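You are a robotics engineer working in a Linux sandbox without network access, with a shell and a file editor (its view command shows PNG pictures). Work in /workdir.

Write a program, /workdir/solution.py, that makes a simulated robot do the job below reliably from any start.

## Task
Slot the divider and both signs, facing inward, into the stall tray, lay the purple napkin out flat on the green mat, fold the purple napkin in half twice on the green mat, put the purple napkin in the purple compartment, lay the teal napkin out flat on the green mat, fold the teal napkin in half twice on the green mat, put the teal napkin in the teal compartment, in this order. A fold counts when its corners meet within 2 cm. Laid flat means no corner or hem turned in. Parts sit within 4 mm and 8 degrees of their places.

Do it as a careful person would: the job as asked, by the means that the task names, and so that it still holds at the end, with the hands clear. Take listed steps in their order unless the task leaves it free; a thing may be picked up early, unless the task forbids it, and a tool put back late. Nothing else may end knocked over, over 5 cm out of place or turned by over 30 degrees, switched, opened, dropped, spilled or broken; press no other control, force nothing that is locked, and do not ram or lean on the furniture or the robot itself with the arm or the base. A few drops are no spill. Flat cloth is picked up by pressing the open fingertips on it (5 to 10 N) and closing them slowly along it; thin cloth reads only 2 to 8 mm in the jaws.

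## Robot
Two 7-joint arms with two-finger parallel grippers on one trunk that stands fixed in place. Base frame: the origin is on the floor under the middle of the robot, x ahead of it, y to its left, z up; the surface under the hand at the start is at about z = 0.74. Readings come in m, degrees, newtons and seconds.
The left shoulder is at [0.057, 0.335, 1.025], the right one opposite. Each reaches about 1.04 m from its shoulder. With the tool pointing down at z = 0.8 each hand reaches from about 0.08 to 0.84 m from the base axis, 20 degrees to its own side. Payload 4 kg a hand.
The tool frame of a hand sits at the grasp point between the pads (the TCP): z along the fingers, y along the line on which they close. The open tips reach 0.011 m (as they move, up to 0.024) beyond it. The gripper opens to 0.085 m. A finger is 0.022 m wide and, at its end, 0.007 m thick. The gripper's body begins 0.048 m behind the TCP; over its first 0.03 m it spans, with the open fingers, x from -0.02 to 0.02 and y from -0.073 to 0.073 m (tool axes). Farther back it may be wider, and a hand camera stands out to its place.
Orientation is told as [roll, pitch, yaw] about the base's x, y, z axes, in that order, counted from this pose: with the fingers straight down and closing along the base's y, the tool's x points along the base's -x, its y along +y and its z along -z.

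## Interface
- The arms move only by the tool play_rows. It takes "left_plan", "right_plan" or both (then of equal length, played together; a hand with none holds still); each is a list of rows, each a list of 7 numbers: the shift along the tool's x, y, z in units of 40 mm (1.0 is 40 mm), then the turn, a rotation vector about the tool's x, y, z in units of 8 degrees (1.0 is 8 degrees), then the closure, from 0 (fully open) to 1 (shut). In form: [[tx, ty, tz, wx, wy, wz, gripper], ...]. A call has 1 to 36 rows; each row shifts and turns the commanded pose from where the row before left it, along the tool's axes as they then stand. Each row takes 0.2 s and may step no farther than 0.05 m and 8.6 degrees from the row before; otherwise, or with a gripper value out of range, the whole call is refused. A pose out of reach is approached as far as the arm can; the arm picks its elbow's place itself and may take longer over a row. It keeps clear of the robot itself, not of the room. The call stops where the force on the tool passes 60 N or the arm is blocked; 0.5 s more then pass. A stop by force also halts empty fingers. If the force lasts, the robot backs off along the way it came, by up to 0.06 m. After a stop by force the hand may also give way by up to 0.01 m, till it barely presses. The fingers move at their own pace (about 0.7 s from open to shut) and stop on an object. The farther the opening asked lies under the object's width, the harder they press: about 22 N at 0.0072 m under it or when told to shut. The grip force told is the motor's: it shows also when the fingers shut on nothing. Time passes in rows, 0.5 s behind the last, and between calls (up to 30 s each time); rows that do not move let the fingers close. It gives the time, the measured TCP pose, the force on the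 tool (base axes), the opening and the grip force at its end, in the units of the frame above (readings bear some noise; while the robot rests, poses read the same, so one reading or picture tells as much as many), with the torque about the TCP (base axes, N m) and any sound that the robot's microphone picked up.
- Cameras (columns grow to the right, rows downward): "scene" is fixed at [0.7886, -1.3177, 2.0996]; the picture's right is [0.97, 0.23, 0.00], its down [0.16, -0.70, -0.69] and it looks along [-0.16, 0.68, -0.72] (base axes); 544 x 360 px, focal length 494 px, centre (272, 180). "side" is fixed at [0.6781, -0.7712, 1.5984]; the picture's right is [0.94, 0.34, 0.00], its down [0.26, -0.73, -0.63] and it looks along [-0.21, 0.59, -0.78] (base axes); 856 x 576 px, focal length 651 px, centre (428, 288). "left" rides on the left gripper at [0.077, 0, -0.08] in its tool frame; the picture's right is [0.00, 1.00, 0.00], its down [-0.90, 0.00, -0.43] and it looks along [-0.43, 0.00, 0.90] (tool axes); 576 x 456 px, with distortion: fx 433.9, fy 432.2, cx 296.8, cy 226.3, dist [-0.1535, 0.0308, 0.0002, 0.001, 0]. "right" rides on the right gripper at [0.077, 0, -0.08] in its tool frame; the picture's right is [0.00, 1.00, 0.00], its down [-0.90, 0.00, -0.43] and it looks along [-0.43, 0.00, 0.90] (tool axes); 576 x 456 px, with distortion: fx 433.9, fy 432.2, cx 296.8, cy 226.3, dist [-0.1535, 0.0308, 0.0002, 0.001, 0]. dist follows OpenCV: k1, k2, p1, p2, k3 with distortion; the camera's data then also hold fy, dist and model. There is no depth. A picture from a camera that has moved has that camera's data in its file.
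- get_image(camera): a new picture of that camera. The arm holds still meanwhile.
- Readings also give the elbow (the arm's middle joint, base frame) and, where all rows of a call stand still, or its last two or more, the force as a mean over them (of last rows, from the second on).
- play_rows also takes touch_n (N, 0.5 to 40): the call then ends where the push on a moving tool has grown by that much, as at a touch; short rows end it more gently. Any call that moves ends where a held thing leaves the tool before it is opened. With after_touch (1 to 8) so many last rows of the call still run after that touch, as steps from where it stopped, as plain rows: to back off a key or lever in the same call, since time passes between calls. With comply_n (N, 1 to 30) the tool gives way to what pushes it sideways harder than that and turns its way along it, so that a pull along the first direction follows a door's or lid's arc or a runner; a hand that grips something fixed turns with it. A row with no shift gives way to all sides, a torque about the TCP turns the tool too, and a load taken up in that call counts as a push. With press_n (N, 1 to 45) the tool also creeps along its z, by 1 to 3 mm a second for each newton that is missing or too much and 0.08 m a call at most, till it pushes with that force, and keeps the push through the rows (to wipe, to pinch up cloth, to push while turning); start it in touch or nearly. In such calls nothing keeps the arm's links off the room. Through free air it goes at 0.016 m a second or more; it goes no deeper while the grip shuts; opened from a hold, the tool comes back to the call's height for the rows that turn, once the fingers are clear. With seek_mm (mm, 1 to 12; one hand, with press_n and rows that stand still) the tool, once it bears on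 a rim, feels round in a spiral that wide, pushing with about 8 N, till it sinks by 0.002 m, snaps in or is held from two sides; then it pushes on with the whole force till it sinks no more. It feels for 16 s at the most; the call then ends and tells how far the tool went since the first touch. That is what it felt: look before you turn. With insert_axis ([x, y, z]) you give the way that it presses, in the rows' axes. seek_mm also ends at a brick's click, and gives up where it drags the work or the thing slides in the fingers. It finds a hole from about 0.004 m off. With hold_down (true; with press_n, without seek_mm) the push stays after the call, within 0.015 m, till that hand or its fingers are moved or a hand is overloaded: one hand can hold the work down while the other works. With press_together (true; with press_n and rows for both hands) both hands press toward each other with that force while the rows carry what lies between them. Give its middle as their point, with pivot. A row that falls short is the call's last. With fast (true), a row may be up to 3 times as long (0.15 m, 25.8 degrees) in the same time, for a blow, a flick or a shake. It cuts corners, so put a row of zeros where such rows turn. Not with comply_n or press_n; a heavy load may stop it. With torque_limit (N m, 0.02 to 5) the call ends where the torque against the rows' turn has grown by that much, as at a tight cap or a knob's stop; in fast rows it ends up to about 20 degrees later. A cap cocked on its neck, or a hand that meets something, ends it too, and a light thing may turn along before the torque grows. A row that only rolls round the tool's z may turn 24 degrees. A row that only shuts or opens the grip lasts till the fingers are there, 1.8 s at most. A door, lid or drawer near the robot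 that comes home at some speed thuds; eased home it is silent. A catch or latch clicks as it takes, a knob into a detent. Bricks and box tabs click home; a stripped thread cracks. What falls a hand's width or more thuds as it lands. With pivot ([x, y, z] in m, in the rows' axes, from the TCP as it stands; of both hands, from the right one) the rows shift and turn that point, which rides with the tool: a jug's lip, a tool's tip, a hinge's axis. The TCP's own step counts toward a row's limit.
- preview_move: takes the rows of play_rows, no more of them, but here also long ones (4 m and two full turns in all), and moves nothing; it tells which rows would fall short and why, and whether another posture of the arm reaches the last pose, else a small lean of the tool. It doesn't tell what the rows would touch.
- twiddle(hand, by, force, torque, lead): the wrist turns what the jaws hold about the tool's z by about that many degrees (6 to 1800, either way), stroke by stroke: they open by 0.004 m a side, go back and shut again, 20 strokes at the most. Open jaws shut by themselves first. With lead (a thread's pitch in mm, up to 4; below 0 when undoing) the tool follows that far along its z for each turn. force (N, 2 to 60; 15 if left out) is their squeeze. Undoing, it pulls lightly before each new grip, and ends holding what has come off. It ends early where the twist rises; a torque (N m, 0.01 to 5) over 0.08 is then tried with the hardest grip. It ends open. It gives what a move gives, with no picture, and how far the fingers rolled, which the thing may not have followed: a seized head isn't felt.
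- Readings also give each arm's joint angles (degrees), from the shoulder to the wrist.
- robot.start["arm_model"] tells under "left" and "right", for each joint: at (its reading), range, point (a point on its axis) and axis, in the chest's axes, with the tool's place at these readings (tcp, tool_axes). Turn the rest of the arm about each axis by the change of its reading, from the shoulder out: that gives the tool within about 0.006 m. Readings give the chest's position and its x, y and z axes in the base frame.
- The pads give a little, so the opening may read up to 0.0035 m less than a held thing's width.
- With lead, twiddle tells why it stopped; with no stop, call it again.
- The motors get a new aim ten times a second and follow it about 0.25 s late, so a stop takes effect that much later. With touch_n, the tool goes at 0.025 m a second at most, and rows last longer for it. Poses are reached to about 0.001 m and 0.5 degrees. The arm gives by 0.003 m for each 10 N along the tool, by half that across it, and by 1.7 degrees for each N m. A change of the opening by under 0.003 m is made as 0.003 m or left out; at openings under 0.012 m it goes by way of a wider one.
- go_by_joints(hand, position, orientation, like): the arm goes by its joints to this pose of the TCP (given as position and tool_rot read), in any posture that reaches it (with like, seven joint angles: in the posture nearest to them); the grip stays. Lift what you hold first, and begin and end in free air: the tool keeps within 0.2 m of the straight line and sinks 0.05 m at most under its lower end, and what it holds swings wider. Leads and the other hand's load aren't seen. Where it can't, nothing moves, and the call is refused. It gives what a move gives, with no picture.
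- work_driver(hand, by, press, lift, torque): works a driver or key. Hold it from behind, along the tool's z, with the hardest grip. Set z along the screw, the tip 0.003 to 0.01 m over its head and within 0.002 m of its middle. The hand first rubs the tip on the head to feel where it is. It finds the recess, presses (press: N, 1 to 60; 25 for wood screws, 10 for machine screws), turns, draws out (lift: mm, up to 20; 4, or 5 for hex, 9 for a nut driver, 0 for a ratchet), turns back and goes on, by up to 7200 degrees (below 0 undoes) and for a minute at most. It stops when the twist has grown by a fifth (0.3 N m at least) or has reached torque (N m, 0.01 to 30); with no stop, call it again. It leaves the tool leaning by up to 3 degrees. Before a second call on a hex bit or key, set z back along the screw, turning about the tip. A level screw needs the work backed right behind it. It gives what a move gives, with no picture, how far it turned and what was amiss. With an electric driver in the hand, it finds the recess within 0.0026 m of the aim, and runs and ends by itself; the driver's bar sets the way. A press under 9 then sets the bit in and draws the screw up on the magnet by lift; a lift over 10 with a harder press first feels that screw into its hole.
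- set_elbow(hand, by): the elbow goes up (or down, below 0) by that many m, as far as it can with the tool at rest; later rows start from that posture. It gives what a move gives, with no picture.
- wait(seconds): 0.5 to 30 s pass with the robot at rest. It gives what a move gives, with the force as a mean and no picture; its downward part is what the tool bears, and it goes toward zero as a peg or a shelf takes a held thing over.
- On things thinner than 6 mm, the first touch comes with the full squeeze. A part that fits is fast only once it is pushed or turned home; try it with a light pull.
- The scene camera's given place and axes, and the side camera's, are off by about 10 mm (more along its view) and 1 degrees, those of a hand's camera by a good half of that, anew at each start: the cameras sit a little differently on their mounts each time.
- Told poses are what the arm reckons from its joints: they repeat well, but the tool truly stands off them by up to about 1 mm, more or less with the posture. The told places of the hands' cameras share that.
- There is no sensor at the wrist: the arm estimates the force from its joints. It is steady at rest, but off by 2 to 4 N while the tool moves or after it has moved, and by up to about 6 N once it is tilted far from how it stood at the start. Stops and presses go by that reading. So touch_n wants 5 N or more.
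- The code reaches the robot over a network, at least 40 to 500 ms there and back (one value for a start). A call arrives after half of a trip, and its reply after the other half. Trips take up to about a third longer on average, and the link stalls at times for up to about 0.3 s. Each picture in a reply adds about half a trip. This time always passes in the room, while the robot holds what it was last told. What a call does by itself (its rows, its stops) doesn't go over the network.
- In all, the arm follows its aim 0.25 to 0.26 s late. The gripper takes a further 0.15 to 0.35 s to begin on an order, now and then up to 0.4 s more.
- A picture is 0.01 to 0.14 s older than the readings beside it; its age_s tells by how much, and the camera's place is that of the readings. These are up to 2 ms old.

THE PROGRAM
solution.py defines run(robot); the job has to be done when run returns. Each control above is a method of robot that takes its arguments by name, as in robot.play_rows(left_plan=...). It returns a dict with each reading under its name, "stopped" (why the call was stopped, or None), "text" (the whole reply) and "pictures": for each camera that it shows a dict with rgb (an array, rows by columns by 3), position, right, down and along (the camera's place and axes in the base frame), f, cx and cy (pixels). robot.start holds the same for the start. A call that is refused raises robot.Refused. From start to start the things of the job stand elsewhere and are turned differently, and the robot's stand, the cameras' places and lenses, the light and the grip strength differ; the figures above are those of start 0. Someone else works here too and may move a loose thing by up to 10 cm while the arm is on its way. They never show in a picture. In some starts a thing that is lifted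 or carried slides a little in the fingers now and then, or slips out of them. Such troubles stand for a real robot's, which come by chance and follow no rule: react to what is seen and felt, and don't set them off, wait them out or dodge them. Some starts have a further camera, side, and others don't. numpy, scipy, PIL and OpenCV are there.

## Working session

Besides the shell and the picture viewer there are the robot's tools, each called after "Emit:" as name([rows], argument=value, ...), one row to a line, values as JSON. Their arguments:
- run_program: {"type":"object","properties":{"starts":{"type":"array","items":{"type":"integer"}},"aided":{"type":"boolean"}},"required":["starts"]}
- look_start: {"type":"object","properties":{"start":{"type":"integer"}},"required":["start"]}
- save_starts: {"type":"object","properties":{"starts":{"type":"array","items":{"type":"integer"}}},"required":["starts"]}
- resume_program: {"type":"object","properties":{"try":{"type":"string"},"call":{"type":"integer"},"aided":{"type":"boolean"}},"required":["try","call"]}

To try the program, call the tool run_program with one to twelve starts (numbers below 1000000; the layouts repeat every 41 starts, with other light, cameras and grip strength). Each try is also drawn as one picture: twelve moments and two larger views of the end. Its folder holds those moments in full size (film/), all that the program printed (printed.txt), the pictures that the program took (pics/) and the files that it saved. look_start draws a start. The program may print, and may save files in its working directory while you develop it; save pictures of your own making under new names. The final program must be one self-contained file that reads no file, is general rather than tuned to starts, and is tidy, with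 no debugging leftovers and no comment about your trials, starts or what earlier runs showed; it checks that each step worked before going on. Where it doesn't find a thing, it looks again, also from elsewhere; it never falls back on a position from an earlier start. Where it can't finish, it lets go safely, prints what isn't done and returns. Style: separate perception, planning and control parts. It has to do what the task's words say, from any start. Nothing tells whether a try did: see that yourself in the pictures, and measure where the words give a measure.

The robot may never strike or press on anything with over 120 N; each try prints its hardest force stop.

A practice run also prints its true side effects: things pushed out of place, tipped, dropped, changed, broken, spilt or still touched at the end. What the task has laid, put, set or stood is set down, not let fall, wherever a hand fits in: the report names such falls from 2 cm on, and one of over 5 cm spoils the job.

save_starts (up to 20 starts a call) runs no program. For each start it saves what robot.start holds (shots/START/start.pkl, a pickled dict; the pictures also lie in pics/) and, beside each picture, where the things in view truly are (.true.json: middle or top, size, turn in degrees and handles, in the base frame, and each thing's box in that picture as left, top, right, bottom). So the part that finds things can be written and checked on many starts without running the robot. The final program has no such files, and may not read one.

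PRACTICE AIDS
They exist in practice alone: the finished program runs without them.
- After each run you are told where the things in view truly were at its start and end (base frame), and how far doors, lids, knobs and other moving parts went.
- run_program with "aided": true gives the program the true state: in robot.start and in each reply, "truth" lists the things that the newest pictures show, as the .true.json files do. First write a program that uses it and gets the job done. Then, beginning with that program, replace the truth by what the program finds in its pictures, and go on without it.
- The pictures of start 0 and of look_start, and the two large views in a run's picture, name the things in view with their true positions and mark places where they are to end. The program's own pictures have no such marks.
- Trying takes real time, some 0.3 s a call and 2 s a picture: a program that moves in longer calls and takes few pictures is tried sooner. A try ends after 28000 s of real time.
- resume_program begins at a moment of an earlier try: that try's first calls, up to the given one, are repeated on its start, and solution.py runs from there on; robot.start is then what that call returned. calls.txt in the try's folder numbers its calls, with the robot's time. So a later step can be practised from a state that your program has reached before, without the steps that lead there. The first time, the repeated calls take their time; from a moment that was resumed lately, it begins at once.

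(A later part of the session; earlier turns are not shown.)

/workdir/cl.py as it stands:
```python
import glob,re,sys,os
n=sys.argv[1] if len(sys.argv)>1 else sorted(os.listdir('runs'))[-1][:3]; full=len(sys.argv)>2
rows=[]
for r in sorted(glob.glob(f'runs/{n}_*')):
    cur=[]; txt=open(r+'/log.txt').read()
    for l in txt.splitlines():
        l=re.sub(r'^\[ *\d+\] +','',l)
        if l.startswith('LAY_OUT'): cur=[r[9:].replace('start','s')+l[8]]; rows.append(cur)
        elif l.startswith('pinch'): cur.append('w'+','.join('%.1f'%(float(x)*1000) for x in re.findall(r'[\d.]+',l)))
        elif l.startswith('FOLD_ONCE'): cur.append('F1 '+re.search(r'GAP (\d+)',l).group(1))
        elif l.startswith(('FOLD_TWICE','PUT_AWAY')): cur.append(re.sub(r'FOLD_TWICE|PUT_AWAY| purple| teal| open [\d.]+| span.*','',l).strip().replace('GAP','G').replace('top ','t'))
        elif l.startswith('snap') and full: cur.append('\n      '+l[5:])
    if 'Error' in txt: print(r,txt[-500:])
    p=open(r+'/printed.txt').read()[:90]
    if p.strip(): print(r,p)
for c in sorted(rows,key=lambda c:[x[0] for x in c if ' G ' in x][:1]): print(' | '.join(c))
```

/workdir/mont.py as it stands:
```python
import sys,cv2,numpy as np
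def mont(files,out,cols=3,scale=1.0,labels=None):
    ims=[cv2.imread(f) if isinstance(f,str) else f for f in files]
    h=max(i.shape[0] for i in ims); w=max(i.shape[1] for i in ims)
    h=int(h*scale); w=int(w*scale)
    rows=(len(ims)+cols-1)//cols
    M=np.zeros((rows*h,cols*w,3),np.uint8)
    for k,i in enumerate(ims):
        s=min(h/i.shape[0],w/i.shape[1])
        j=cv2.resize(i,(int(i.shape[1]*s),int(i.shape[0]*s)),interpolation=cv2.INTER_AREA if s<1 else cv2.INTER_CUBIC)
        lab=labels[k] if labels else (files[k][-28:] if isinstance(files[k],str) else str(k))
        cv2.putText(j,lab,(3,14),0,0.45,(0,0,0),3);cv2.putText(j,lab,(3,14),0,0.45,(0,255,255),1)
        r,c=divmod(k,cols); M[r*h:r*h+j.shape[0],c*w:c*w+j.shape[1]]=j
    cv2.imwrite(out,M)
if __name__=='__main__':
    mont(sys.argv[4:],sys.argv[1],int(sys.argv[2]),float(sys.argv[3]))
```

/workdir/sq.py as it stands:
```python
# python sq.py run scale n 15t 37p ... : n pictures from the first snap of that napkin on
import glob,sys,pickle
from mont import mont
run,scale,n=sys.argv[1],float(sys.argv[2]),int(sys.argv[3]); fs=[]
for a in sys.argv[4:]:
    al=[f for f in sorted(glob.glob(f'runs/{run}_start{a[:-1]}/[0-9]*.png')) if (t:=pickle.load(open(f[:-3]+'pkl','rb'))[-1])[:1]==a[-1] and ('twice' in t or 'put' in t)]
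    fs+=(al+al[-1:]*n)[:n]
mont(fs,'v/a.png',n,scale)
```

```bash
cd /workdir; python cl.py 030 | cut -c1-220; grep -h -E "stop|REACH" runs/030_start*/log.txt | head -8
```

```text
runs/030_start13 Stopped: the teal napkin does not stay in place. Not done: fold the teal napkin in half; f
runs/030_start18 Stopped: it found no way there; nothing moved. Not done: fold the teal napkin in half agai
s13t
s13t
s13t
s13t | F1 272
s1p | w2.0,2.0 | F1 2 | w1.7,2.8 | D (-8,-9,1) (-14,-12,1) (14,15,0) (8,5,2) t35 G 40 | w2.0 | a (-14,-21,5) (-3,1,5) (10,16,5) (6,4,8) t35 G 44
s13p | w1.6,2.0 | F1 4 | w2.0,2.0 | D (-12,-5,2) (-12,-15,0) (6,8,0) (17,12,0) t30 G 41 | w0.7 | h (-32,2,0) (-19,-49,0) (22,21,0) (31,23,2) t63 G 89
s15p | w2.0,1.6 | F1 4 | w1.6,2.4 | D (-6,2,0) (0,-8,0) (8,1,0) (-3,4,0) t16 G 15 | w2.0 | a (-18,-12,5) (11,1,5) (12,7,5) (-4,4,5) t30 G 36
s18t | w2.0,2.0 | F1 1 | D (0,140,1) (0,-139,1) (1,-140,0) (-1,139,0) t9 G 1
s2t | w1.6,2.0 | F1 3 | w1.6,2.0 | D (-3,-2,2) (-2,-4,0) (1,3,1) (4,3,1) t27 G 10 | w1.6 | g (-12,-9,12) (-9,0,8) (5,4,43) (15,4,43) t60 G 44
s3t | w1.5,1.5 | F1 6 | w1.5,3.2 | D (1,7,1) (-1,-7,0) (4,3,1) (-5,-3,1) t11 G 15 | w1.5 | g (-19,-21,7) (-6,-16,5) (17,21,5) (7,17,5) t37 G 56
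s37t | w1.6,1.6 | F1 2 | w1.9,2.9 | D (0,2,1) (-3,-5,0) (-2,-2,0) (5,4,1) t14 G 12 | w1.6 | g (-4,-6,6) (0,0,5) (-2,0,6) (6,6,6) t26 G 17
s4t | w1.9,1.5 | F1 3 | w1.9,1.9 | D (-6,0,1) (5,-1,0) (7,3,0) (-5,-2,1) t19 G 14 | w1.9 | h (-9,-1,6) (10,2,5) (5,3,6) (-6,-3,5) t29 G 20
s8p | w1.4,1.4 | F1 6 | w1.4,4.7 | D (2,4,1) (-5,-12,0) (3,4,0) (-1,4,1) t26 G 19 | w2.2 | g (-5,-4,7) (1,-6,5) (4,5,6) (0,4,6) t27 G 14
s1t | w1.7,2.0 | F1 2 | w1.7,2.8 | E (-10,-6,1) (-9,-15,0) (8,10,0) (10,11,0) t31 G 32 | w1.7 | a (-22,-26,8) (-8,-16,5) (13,22,5) (16,20,6) t39 G 60
s15t | w1.6,1.6 | F1 1 | w1.6,2.4 | E (-24,-5,7) (-30,-26,0) (20,4,0) (34,26,0) t32 G 83 | w1.6 | a (-45,-48,24) (-25,-43,21) (-20,30,75) (92,62,52) t75 G 179
s5p | w2.0,2.0 | F1 3 | w2.0,2.8 | E (0,2,1) (2,-3,0) (0,2,1) (-2,0,1) t13 G 6 | w2.0 | h (-4,-4,6) (7,1,5) (0,3,5) (-3,-1,5) t25 G 13
s6p | w1.6,1.6 | F1 3 | w1.6,2.1 | E (-10,-8,6) (-15,-14,0) (4,8,8) (21,14,9) t24 G 47 | w1.6 | a (-46,-29,5) (-32,-12,5) (33,22,47) (45,21,50) t50 G 114
s7p | w1.7,1.9 | F1 3 | w1.9,2.4 | E (-1,0,2) (-3,-5,0) (4,6,0) (0,-1,1) t19 G 13 | w1.7 | g (-24,-17,5) (-15,-8,5) (21,13,30) (18,12,29) t34 G 60
s8t | w1.4,1.4 | F1 3 | w1.4,2.9 | E (0,4,1) (-3,-12,0) (4,2,0) (0,6,1) t20 G 19 | w2.2 | h (-8,-4,6) (2,-6,5) (6,5,5) (-1,5,6) t27 G 18
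s18p | w1.6,2.0 | F1 7 | w1.6,2.0 | F (-27,-18,1) (-14,-18,0) (17,13,0) (22,22,6) t34 G 64 | w1.6 | a (-29,-24,5) (-12,-20,5) (18,27,33) (25,18,46) t46 G 80
s2p | w1.6,1.6 | F1 1 | w3.1,2.0 | F (-2,1,1) (-2,-8,0) (2,2,0) (3,5,0) t25 G 15 | w2.0 | a (-9,-5,6) (5,-2,5) (2,2,5) (2,5,5) t30 G 15
s3p | w2.0,1.5 | F1 1 | w2.0,1.5 | F (-47,-21,0) (-43,-18,0) (31,28,0) (58,11,10) t58 G 111 | w1.5 | g (-69,-65,22) (-54,-40,5) (112,70,66) (10,34,33) t67 G 103
s37p | w1.6,1.6 | F1 2 | w1.9,1.9 | F (1,4,4) (0,-6,0) (-2,0,0) (0,2,0) t15 G 11 | w1.6 | g (-1,-5,6) (2,-9,5) (0,7,5) (0,7,6) t39 G 16
s4p | w1.5,1.5 | F1 3 | w1.9,1.5 | F (-1,0,2) (-2,-6,0) (1,2,0) (2,2,1) t22 G 9 | w1.5 | h (-17,-17,6) (-10,-10,5) (11,16,17) (17,11,24) t52 G 48
s5t | w1.6,1.6 | F1 2 | w1.6,2.8 | F (-1,3,2) (2,-6,0) (0,2,0) (-1,1,1) t14 G 10 | w2.0 | a (-5,1,6) (8,-2,5) (0,0,5) (-2,1,6) t21 G 14
s6t | w2.1,2.1 | F1 3 | w1.6,2.1 | F (1,3,1) (-2,-7,0) (0,2,1) (1,2,1) t16 G 10 | w2.1 | a (-12,-7,5) (3,-4,5) (4,7,6) (5,5,6) t38 G 21
s7t | w1.7,1.7 | F1 1 | w1.9,2.4 | F (-2,0,1) (-1,-7,0) (1,3,0) (1,4,1) t27 G 12 | w1.9 | g (-11,-9,5) (6,0,5) (2,4,6) (1,5,6) t29 G 20
[187]    stop 87 stopped in row 4 (right hand): the held thing left the tool; the comma
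```

```bash
cd /workdir; python cl.py 030 full | sed 's/ | w[0-9.,]* | F1 [0-9]* |//' | grep -v "seed\|^runs\|s13t" | tr -d '\n' | sed 's/\(s[0-9]*[pt] \)/\n\1/g; s/  */ /g; s/pinched [0-9]* [^|]*|//g; s/stowpinch [0-9]*/SP/g; s/stowhang [0-9]*/SH/g; s/hang [0-9]*/H/g' | cut -c1-330
```

```text
s1p  H (4,33,-118) (3,-12,-122) (22,-9,-145) (20,17,-135) | D (-8,-9,1) (-14,-12,1) (14,15,0) (8,5,2) t35 G 40 | w2.0 | SP (3,-21,1) (-2,-24,1) (25,5,0) (20,-5,2) | SH (-5,22,-85) (0,2,-109) (15,3,-123) (12,14,-110) | a (-14,-21,5) (-3,1,5) (10,16,5) (6,4,8) t35 G 44
s13p  H (20,11,-124) (10,-23,-115) (27,-18,-138) (41,4,-145) | D (-12,-5,2) (-12,-15,0) (6,8,0) (17,12,0) t30 G 41 | w0.7 | SP (-3,-9,1) (1,-18,0) (16,8,0) (27,14,0) | SH (21,25,-119) (32,-16,-125) (34,50,-147) (51,61,-147) | h (-32,2,0) (-19,-49,0) (22,21,0) (31,23,2) t63 G 89
s15p  H (1,29,-118) (9,-6,-116) (17,-4,-125) (6,12,-126) | D (-6,2,0) (0,-8,0) (8,1,0) (-3,4,0) t16 G 15 | w2.0 | SP (-15,-36,0) (2,-39,0) (4,-32,0) (-9,-30,0) | SH (-23,9,-76) (18,-19,-100) (20,-14,-105) (0,-16,-100) | a (-18,-12,5) (11,1,5) (12,7,5) (-4,4,5) t30 G 36
s18t D (0,140,1) (0,-139,1) (1,-140,0) (-1,139,0) t9 G 1
s2t  H (12,29,-119) (8,1,-120) (9,2,-124) (20,5,-127) | D (-3,-2,2) (-2,-4,0) (1,3,1) (4,3,1) t27 G 10 | w1.6 | SP (-4,-20,2) (-1,-21,0) (0,-14,1) (4,-14,1) | SH (36,14,-123) (35,-10,-132) (43,15,-146) (52,22,-145) | g (-12,-9,12) (-9,0,8) (5,4,43) (15,4,43) t60 G 44
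s3t  H (1,27,-118) (-5,-21,-105) (3,-7,-118) (-4,-5,-110) | D (1,7,1) (-1,-7,0) (4,3,1) (-5,-3,1) t11 G 15 | w1.5 | SP (0,-21,1) (0,-32,0) (6,-23,0) (-5,-31,1) | SH (-15,19,-90) (2,-24,-99) (6,-14,-110) (-5,-18,-101) | g (-19,-21,7) (-6,-16,5) (17,21,5) (7,17,5) t37 G 56
s37t  H (4,23,-118) (9,6,-123) (8,7,-122) (11,14,-124) | D (0,2,1) (-3,-5,0) (-2,-2,0) (5,4,1) t14 G 12 | w1.6 | SP (3,-19,1) (0,-19,0) (0,-16,0) (9,-10,1) | SH (9,0,-100) (7,-18,-112) (3,-12,-112) (19,-1,-116) | g (-4,-6,6) (0,0,5) (-2,0,6) (6,6,6) t26 G 17
s4t  H (-5,26,-111) (6,-15,-114) (5,-13,-117) (-3,20,-110) | D (-6,0,1) (5,-1,0) (7,3,0) (-5,-2,1) t19 G 14 | w1.9 | SP (0,-13,1) (14,-15,0) (15,-11,0) (2,-16,1) | SH (-3,18,-99) (19,-7,-107) (13,-1,-108) (-2,15,-98) | h (-9,-1,6) (10,2,5) (5,3,6) (-6,-3,5) t29 G 20
s8p  H (2,14,-118) (-4,-19,-105) (2,-16,-122) (-1,15,-120) | D (2,4,1) (-5,-12,0) (3,4,0) (-1,4,1) t26 G 19 | w2.2 | SP (7,-13,1) (1,-30,0) (7,-14,0) (4,-14,1) | SH (-8,16,-98) (3,-4,-103) (7,15,-114) (2,15,-112) | g (-5,-4,7) (1,-6,5) (4,5,6) (0,4,6) t27 G 14
s1t  H (2,25,-115) (2,-14,-113) (20,-8,-137) (23,7,-137) | E (-10,-6,1) (-9,-15,0) (8,10,0) (10,11,0) t31 G 32 | w1.7 | SP (0,-28,0) (2,-37,0) (16,-13,0) (18,-12,0) | SH (3,56,-74) (22,-22,-101) (29,0,-122) (37,7,-119) | a (-22,-26,8) (-8,-16,5) (13,22,5) (16,20,6) t39 G 60
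s15t  H (10,22,-122) (4,-2,-105) (45,-37,-151) (71,-14,-151) | E (-24,-5,7) (-30,-26,0) (20,4,0) (34,26,0) t32 G 83 | w1.6 | SP (3,-29,8) (2,-42,0) (44,-6,0) (57,15,0) | SH (-10,39,-74) (14,-3,-89) (26,56,-136) (65,100,-146) | a (-45,-48,24) (-25,-43,21) (-20,30,75) (92,62,52) t75 G 179
s5p  H (6,34,-115) (6,-11,-118) (2,9,-120) (7,12,-119) | E (0,2,1) (2,-3,0) (0,2,1) (-2,0,1) t13 G 6 | w2.0 | SP (-2,-12,2) (3,-18,0) (-1,-11,0) (-2,-13,0) | SH (1,2,-99) (15,-11,-106) (14,-6,-110) (13,-8,-105) | h (-4,-4,6) (7,1,5) (0,3,5) (-3,-1,5) t25 G 13
s6p  H (19,36,-116) (4,-22,-116) (24,-11,-141) (49,29,-143) | E (-10,-8,6) (-15,-14,0) (4,8,8) (21,14,9) t24 G 47 | w1.6 | SP (1,-27,1) (-3,-34,0) (14,-8,1) (29,0,3) | SH (-13,43,-74) (1,9,-100) (36,21,-141) (47,19,-145) | a (-46,-29,5) (-32,-12,5) (33,22,47) (45,21,50) t50 G 114
s7p  H (-2,10,-116) (-3,-19,-115) (2,-17,-123) (-1,9,-116) | E (-1,0,2) (-3,-5,0) (4,6,0) (0,-1,1) t19 G 13 | w1.7 | SP (-1,-19,2) (-5,-25,0) (2,-13,0) (-1,-21,1) | SH (10,7,-110) (9,-25,-116) (22,-7,-138) (17,1,-132) | g (-24,-17,5) (-15,-8,5) (21,13,30) (18,12,29) t34 G 60
s8t  H (1,15,-119) (-4,-22,-106) (6,-13,-122) (3,4,-124) | E (0,4,1) (-3,-12,0) (4,2,0) (0,6,1) t20 G 19 | w2.2 | SP (0,-7,1) (-1,-24,0) (6,-9,0) (1,-5,1) | SH (-18,29,-87) (9,-34,-96) (2,-4,-108) (-5,4,-109) | h (-8,-4,6) (2,-6,5) (6,5,5) (-1,5,6) t27 G 18
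s18p  H (5,21,-115) (11,-11,-116) (34,2,-145) (45,23,-150) | F (-27,-18,1) (-14,-18,0) (17,13,0) (22,22,6) t34 G 64 | w1.6 | SP (-5,-35,6) (10,-30,0) (29,7,2) (31,17,9) | SH (-4,25,-92) (7,-13,-86) (16,18,-143) (25,49,-143) | a (-29,-24,5) (-12,-20,5) (18,27,33) (25,18,46) t46 G 80
s2p  H (4,22,-122) (4,-14,-118) (5,-1,-125) (11,12,-127) | F (-2,1,1) (-2,-8,0) (2,2,0) (3,5,0) t25 G 15 | w2.0 | SP (0,-25,1) (4,-33,0) (5,-24,0) (6,-21,0) | SH (-6,22,-93) (3,7,-97) (1,11,-104) (4,14,-107) | a (-9,-5,6) (5,-2,5) (2,2,5) (2,5,5) t30 G 15
s3p  H (9,29,-123) (8,-21,-122) (63,-59,-152) (93,-39,-152) | F (-47,-21,0) (-43,-18,0) (31,28,0) (58,11,10) t58 G 111 | w1.5 | SP (-25,-48,3) (-20,-43,0) (29,30,0) (58,21,10) | SH (-36,40,-66) (-14,32,-95) (36,113,-145) (62,109,-138) | g (-69,-65,22) (-54,-40,5) (112,70,66) (10,34,33) t67 G 103
s37p  H (2,17,-120) (1,-13,-118) (-1,-4,-122) (3,15,-121) | F (1,4,4) (0,-6,0) (-2,0,0) (0,2,0) t15 G 11 | w1.6 | SP (1,-11,2) (1,-22,0) (-4,-15,0) (-2,-14,0) | SH (-2,-8,-110) (2,-28,-104) (-2,-18,-113) (2,-12,-113) | g (-1,-5,6) (2,-9,5) (0,7,5) (0,7,6) t39 G 16
s4p  H (2,28,-117) (-1,-16,-115) (2,-14,-124) (5,17,-121) | F (-1,0,2) (-2,-6,0) (1,2,0) (2,2,1) t22 G 9 | w1.5 | SP (-2,-9,2) (-1,-15,0) (1,-6,0) (1,-6,1) | SH (4,-12,-105) (14,-32,-108) (12,-11,-126) (12,-5,-128) | h (-17,-17,6) (-10,-10,5) (11,16,17) (17,11,24) t52 G 48
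s5t  H (-3,21,-116) (3,-11,-117) (2,-11,-122) (3,21,-120) | F (-1,3,2) (2,-6,0) (0,2,0) (-1,1,1) t14 G 10 | w2.0 | SP (-4,-24,1) (4,-31,0) (-1,-26,0) (-3,-26,1) | SH (-3,18,-100) (20,-13,-104) (18,-3,-107) (4,8,-104) | a (-5,1,6) (8,-2,5) (0,0,5) (-2,1,6) t21 G 14
s6t  H (6,24,-120) (8,-4,-125) (8,-4,-127) (6,23,-120) | F (1,3,1) (-2,-7,0) (0,2,1) (1,2,1) t16 G 10 | w2.1 | SP (-1,-25,2) (-1,-35,0) (-2,-31,1) (-2,-33,1) | SH (-5,19,-92) (19,-15,-102) (12,-9,-105) (16,-5,-102) | a (-12,-7,5) (3,-4,5) (4,7,6) (5,5,6) t38 G 21
s7t  H (1,16,-118) (2,-8,-117) (4,-6,-124) (6,15,-123) | F (-2,0,1) (-1,-7,0) (1,3,0) (1,4,1) t27 G 12 | w1.9 | SP (-2,-26,1) (1,-33,0) (2,-25,0) (2,-24,1) | SH (-8,10,-94) (9,0,-105) (13,7,-112) (9,11,-110) | g (-11,-9,5) (6,0,5) (2,4,6) (1,5,6) t29 G 20
```

```bash
cd /workdir; python sq.py 030 0.55 6 1p 13p 6p 3t 7p 4p
```

```text
(no output)
```

View /workdir/v/a.png

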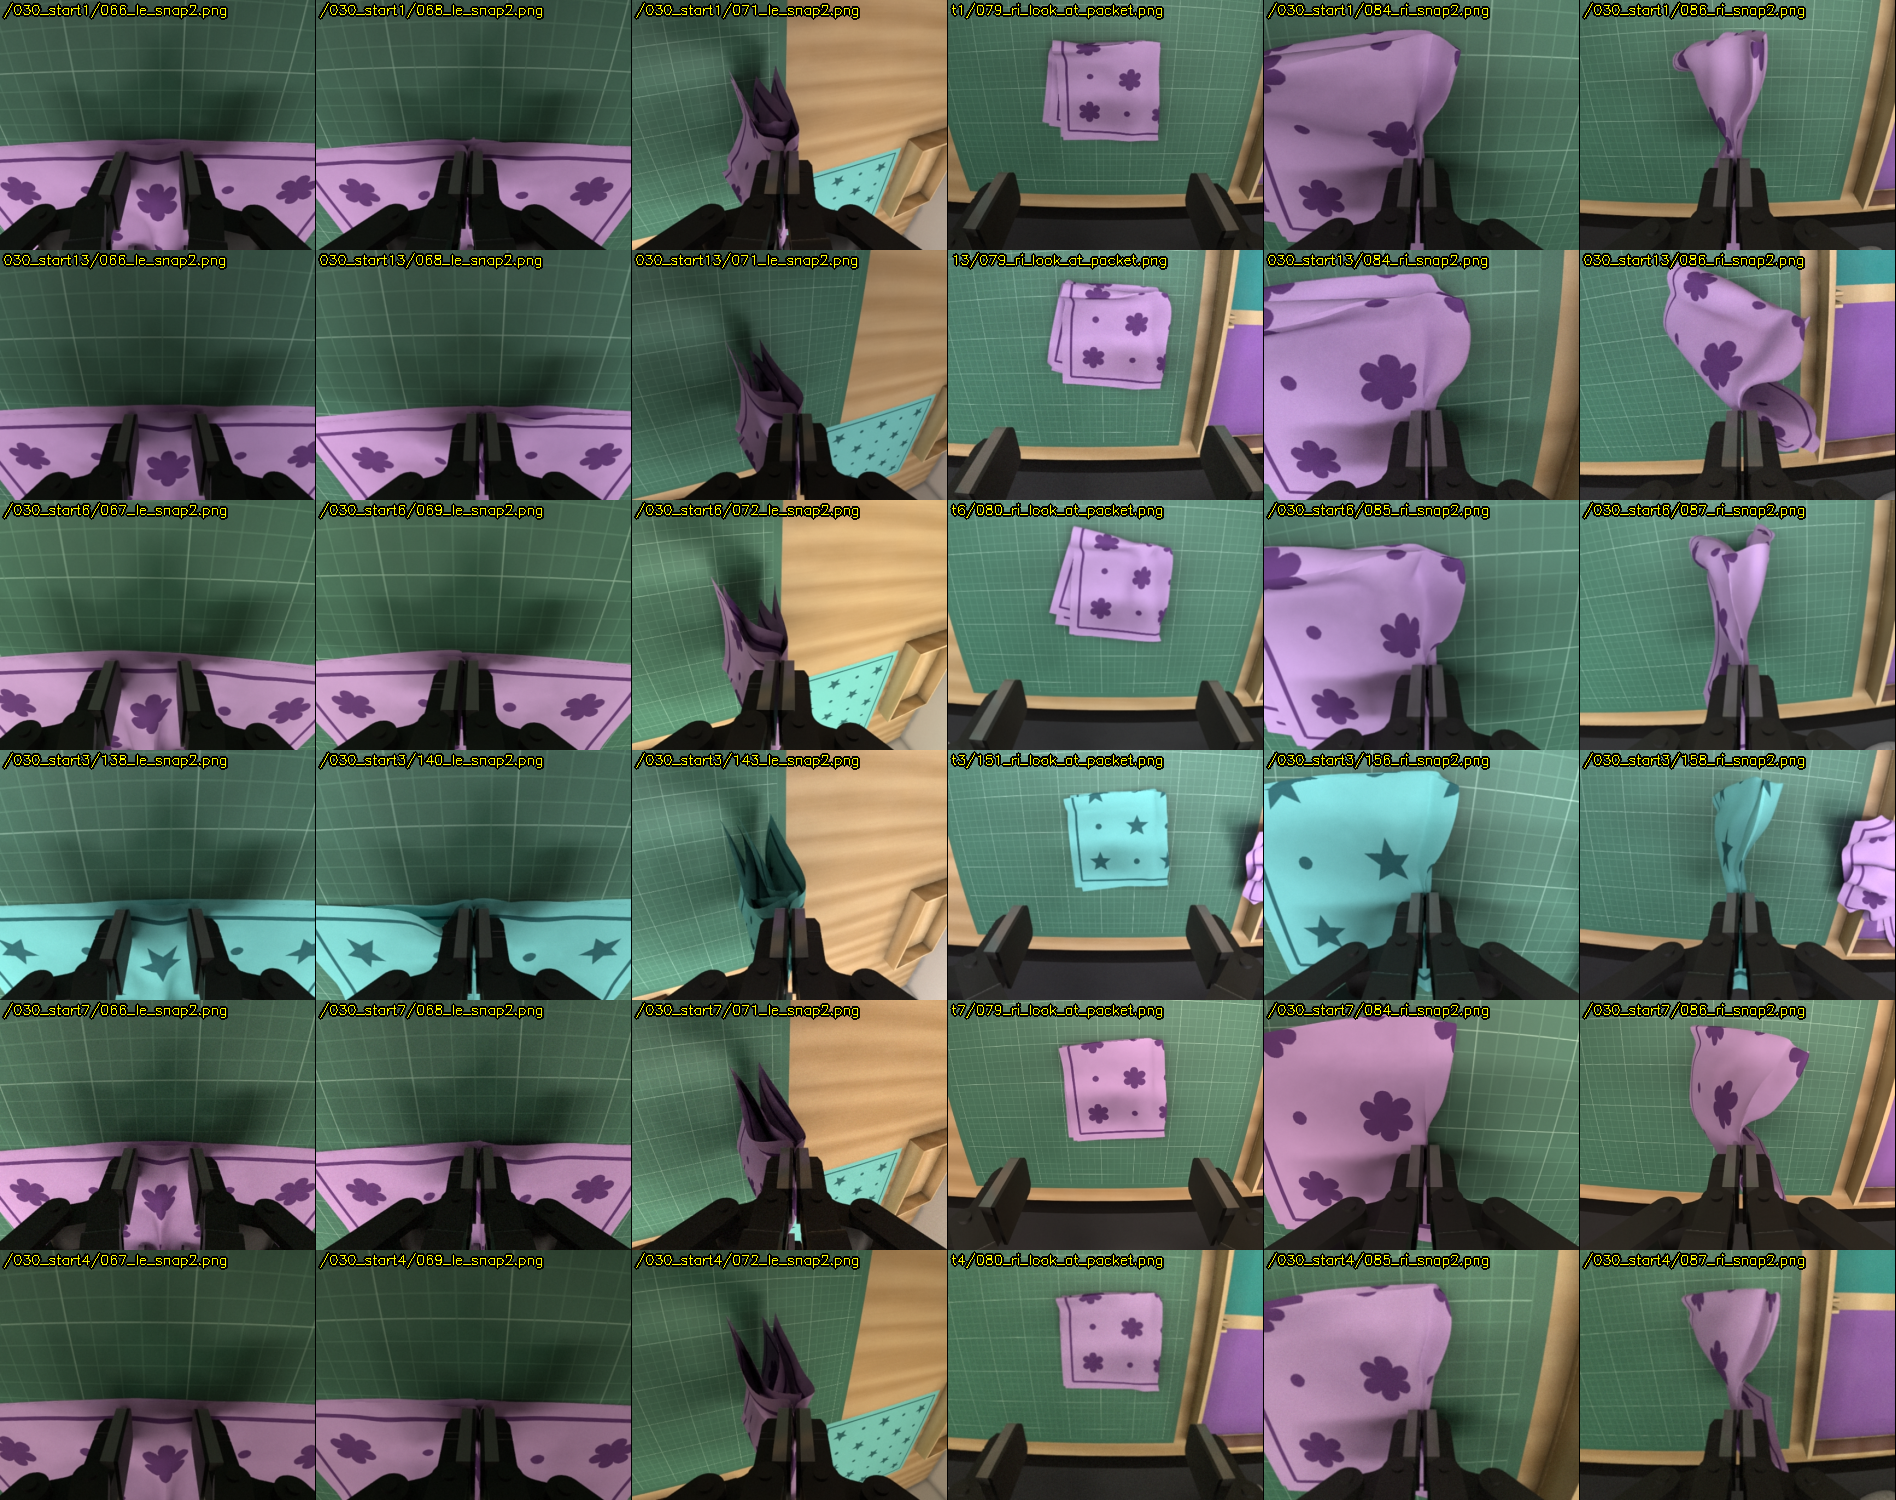

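```bash
cd /workdir
python cl.py 029 full | sed 's/ | w[0-9.,]* | F1 / F/' | grep -v "^runs" | tr -d '\n' | sed 's/\(s[0-9]*[pt] \)/\n\1/g; s/  */ /g; s/pinched [0-9]*/P/g; s/hang [0-9]*/H/g; s/ | b .*//' | grep " [AB] " | sed 's/ | b .*//' | cut -c1-260; python sq.py 029 0.6 4 1p 13p 4t 7t 1t 3p
```

```text
s1p F6 | w2.0,2.5 | P (6,105,1) (14,-114,1) (10,-114,0) (-2,102,0) | H (8,21,-107) (6,-15,-103) (12,-12,-117) (16,3,-121) | A (-2,-1,1) (-5,-10,0) (3,4,0) (4,8,0) t30 G 21 | w2.0
```

View /workdir/v/a.png

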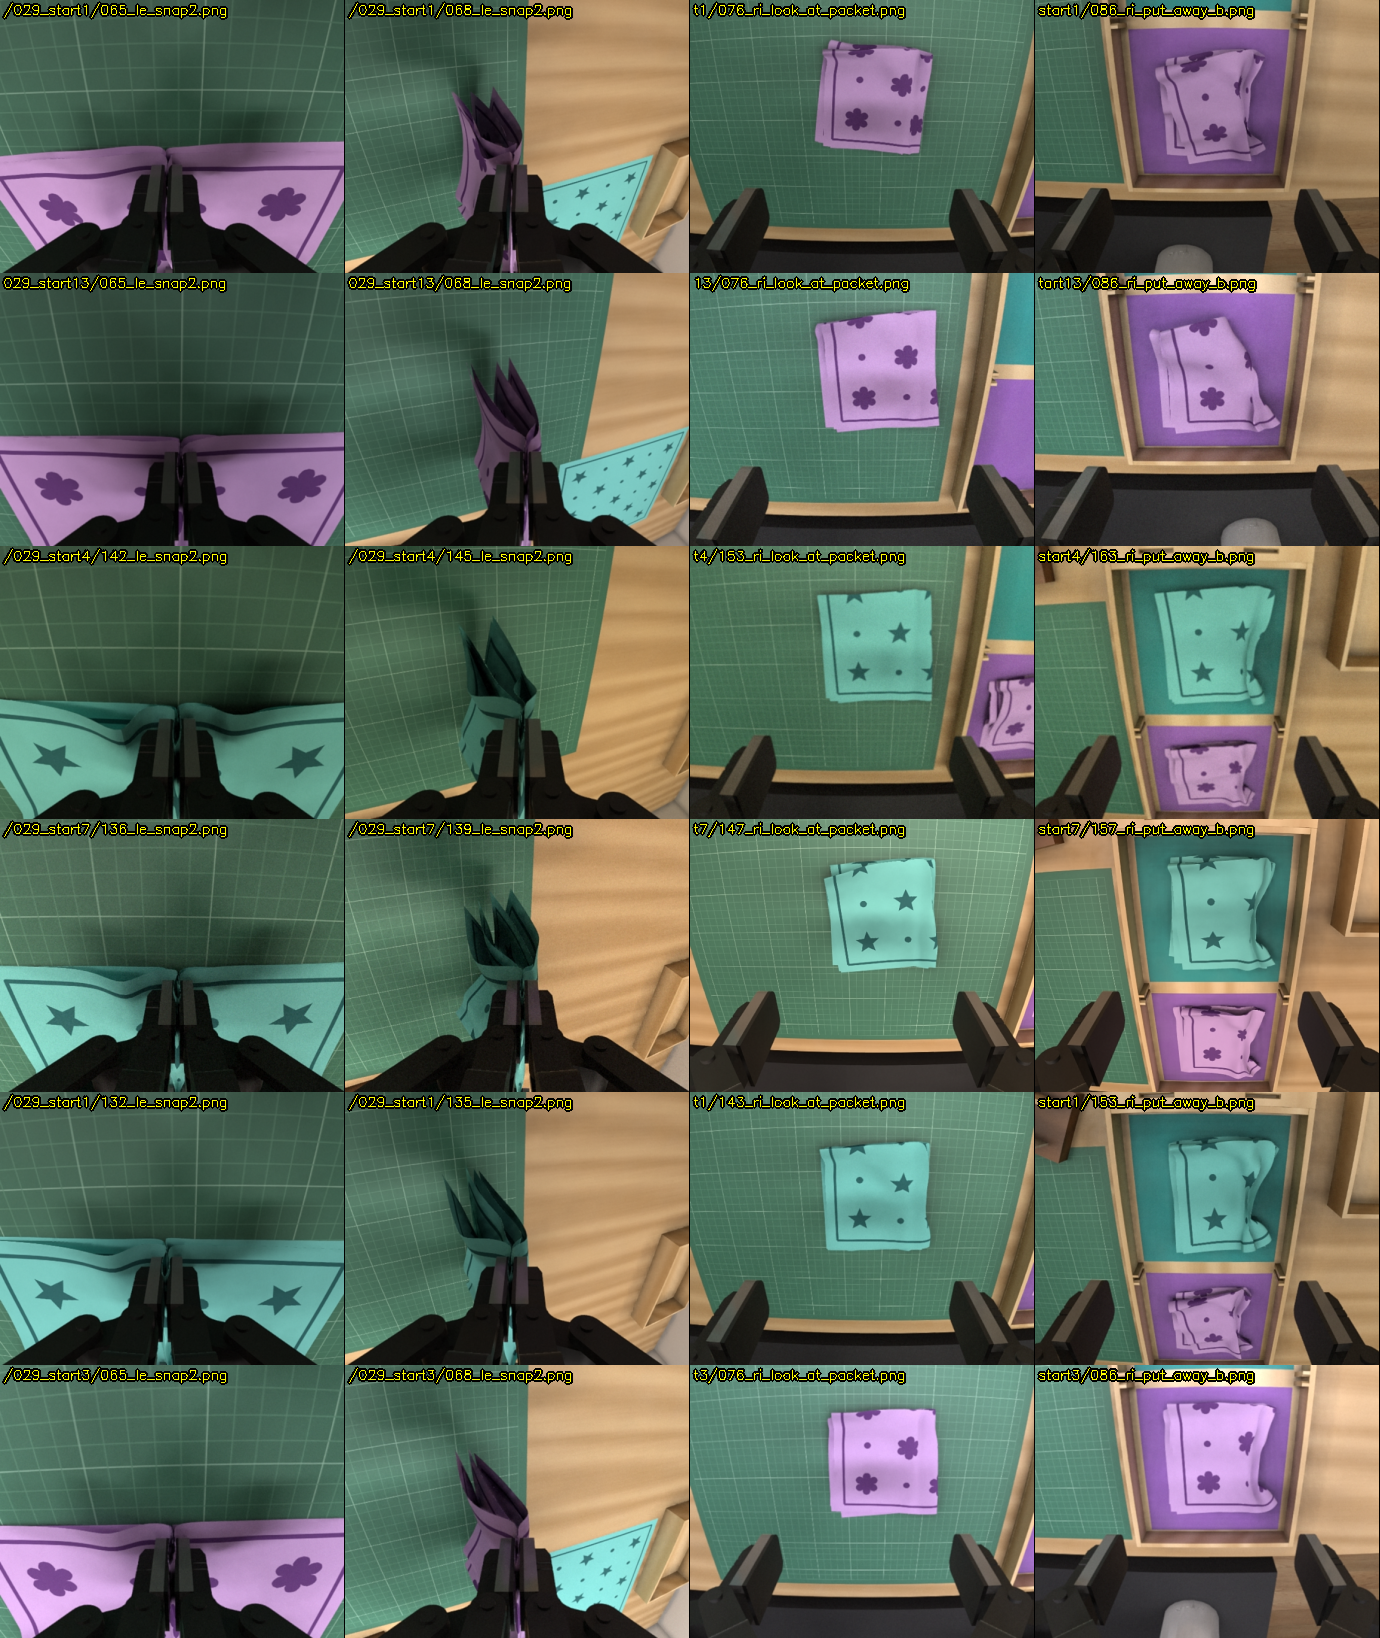

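```bash
cd /workdir && ls && wc -l src/* && cat build.sh
```

```text
an1.py
build.sh
cal1.py
cal2.py
cal3.py
cl.py
cl.sh
colstat.py
dv.py
ex1.py
ex10.py
ex11.py
ex12.py
ex13.py
ex14.py
ex15.py
ex16.py
ex17.py
ex18.py
ex2.py
ex3.py
ex4.py
ex5.py
ex6.py
ex7.py
ex8.py
ex9.py
last.sh
lib0.py
meas1.py
mont.py
pics
r2.py
reach.py
runs
shots
show.sh
solution.py
sq.py
src
start0
summ.py
t_blk.py
t_cal.py
t_draw.py
t_face.py
t_fit.py
t_obj.py
v
v25.py
v26.py
v27.py
v28.py
v29.py
v30.py
var.py
vc.py
vis0.py
  106 src/a_head.py
  478 src/b_see.py
  203 src/c_plan.py
  151 src/d_control.py
  366 src/e_job.py
   92 src/z_dev.py
 1396 total
cd /workdir; cat src/[a-e]_*.py > solution.py
[ "$1" = dev ] && cat src/z_dev.py ${2:-var.py} >> solution.py
python -m pyflakes solution.py 2>/dev/null; python -c "import solution"
```

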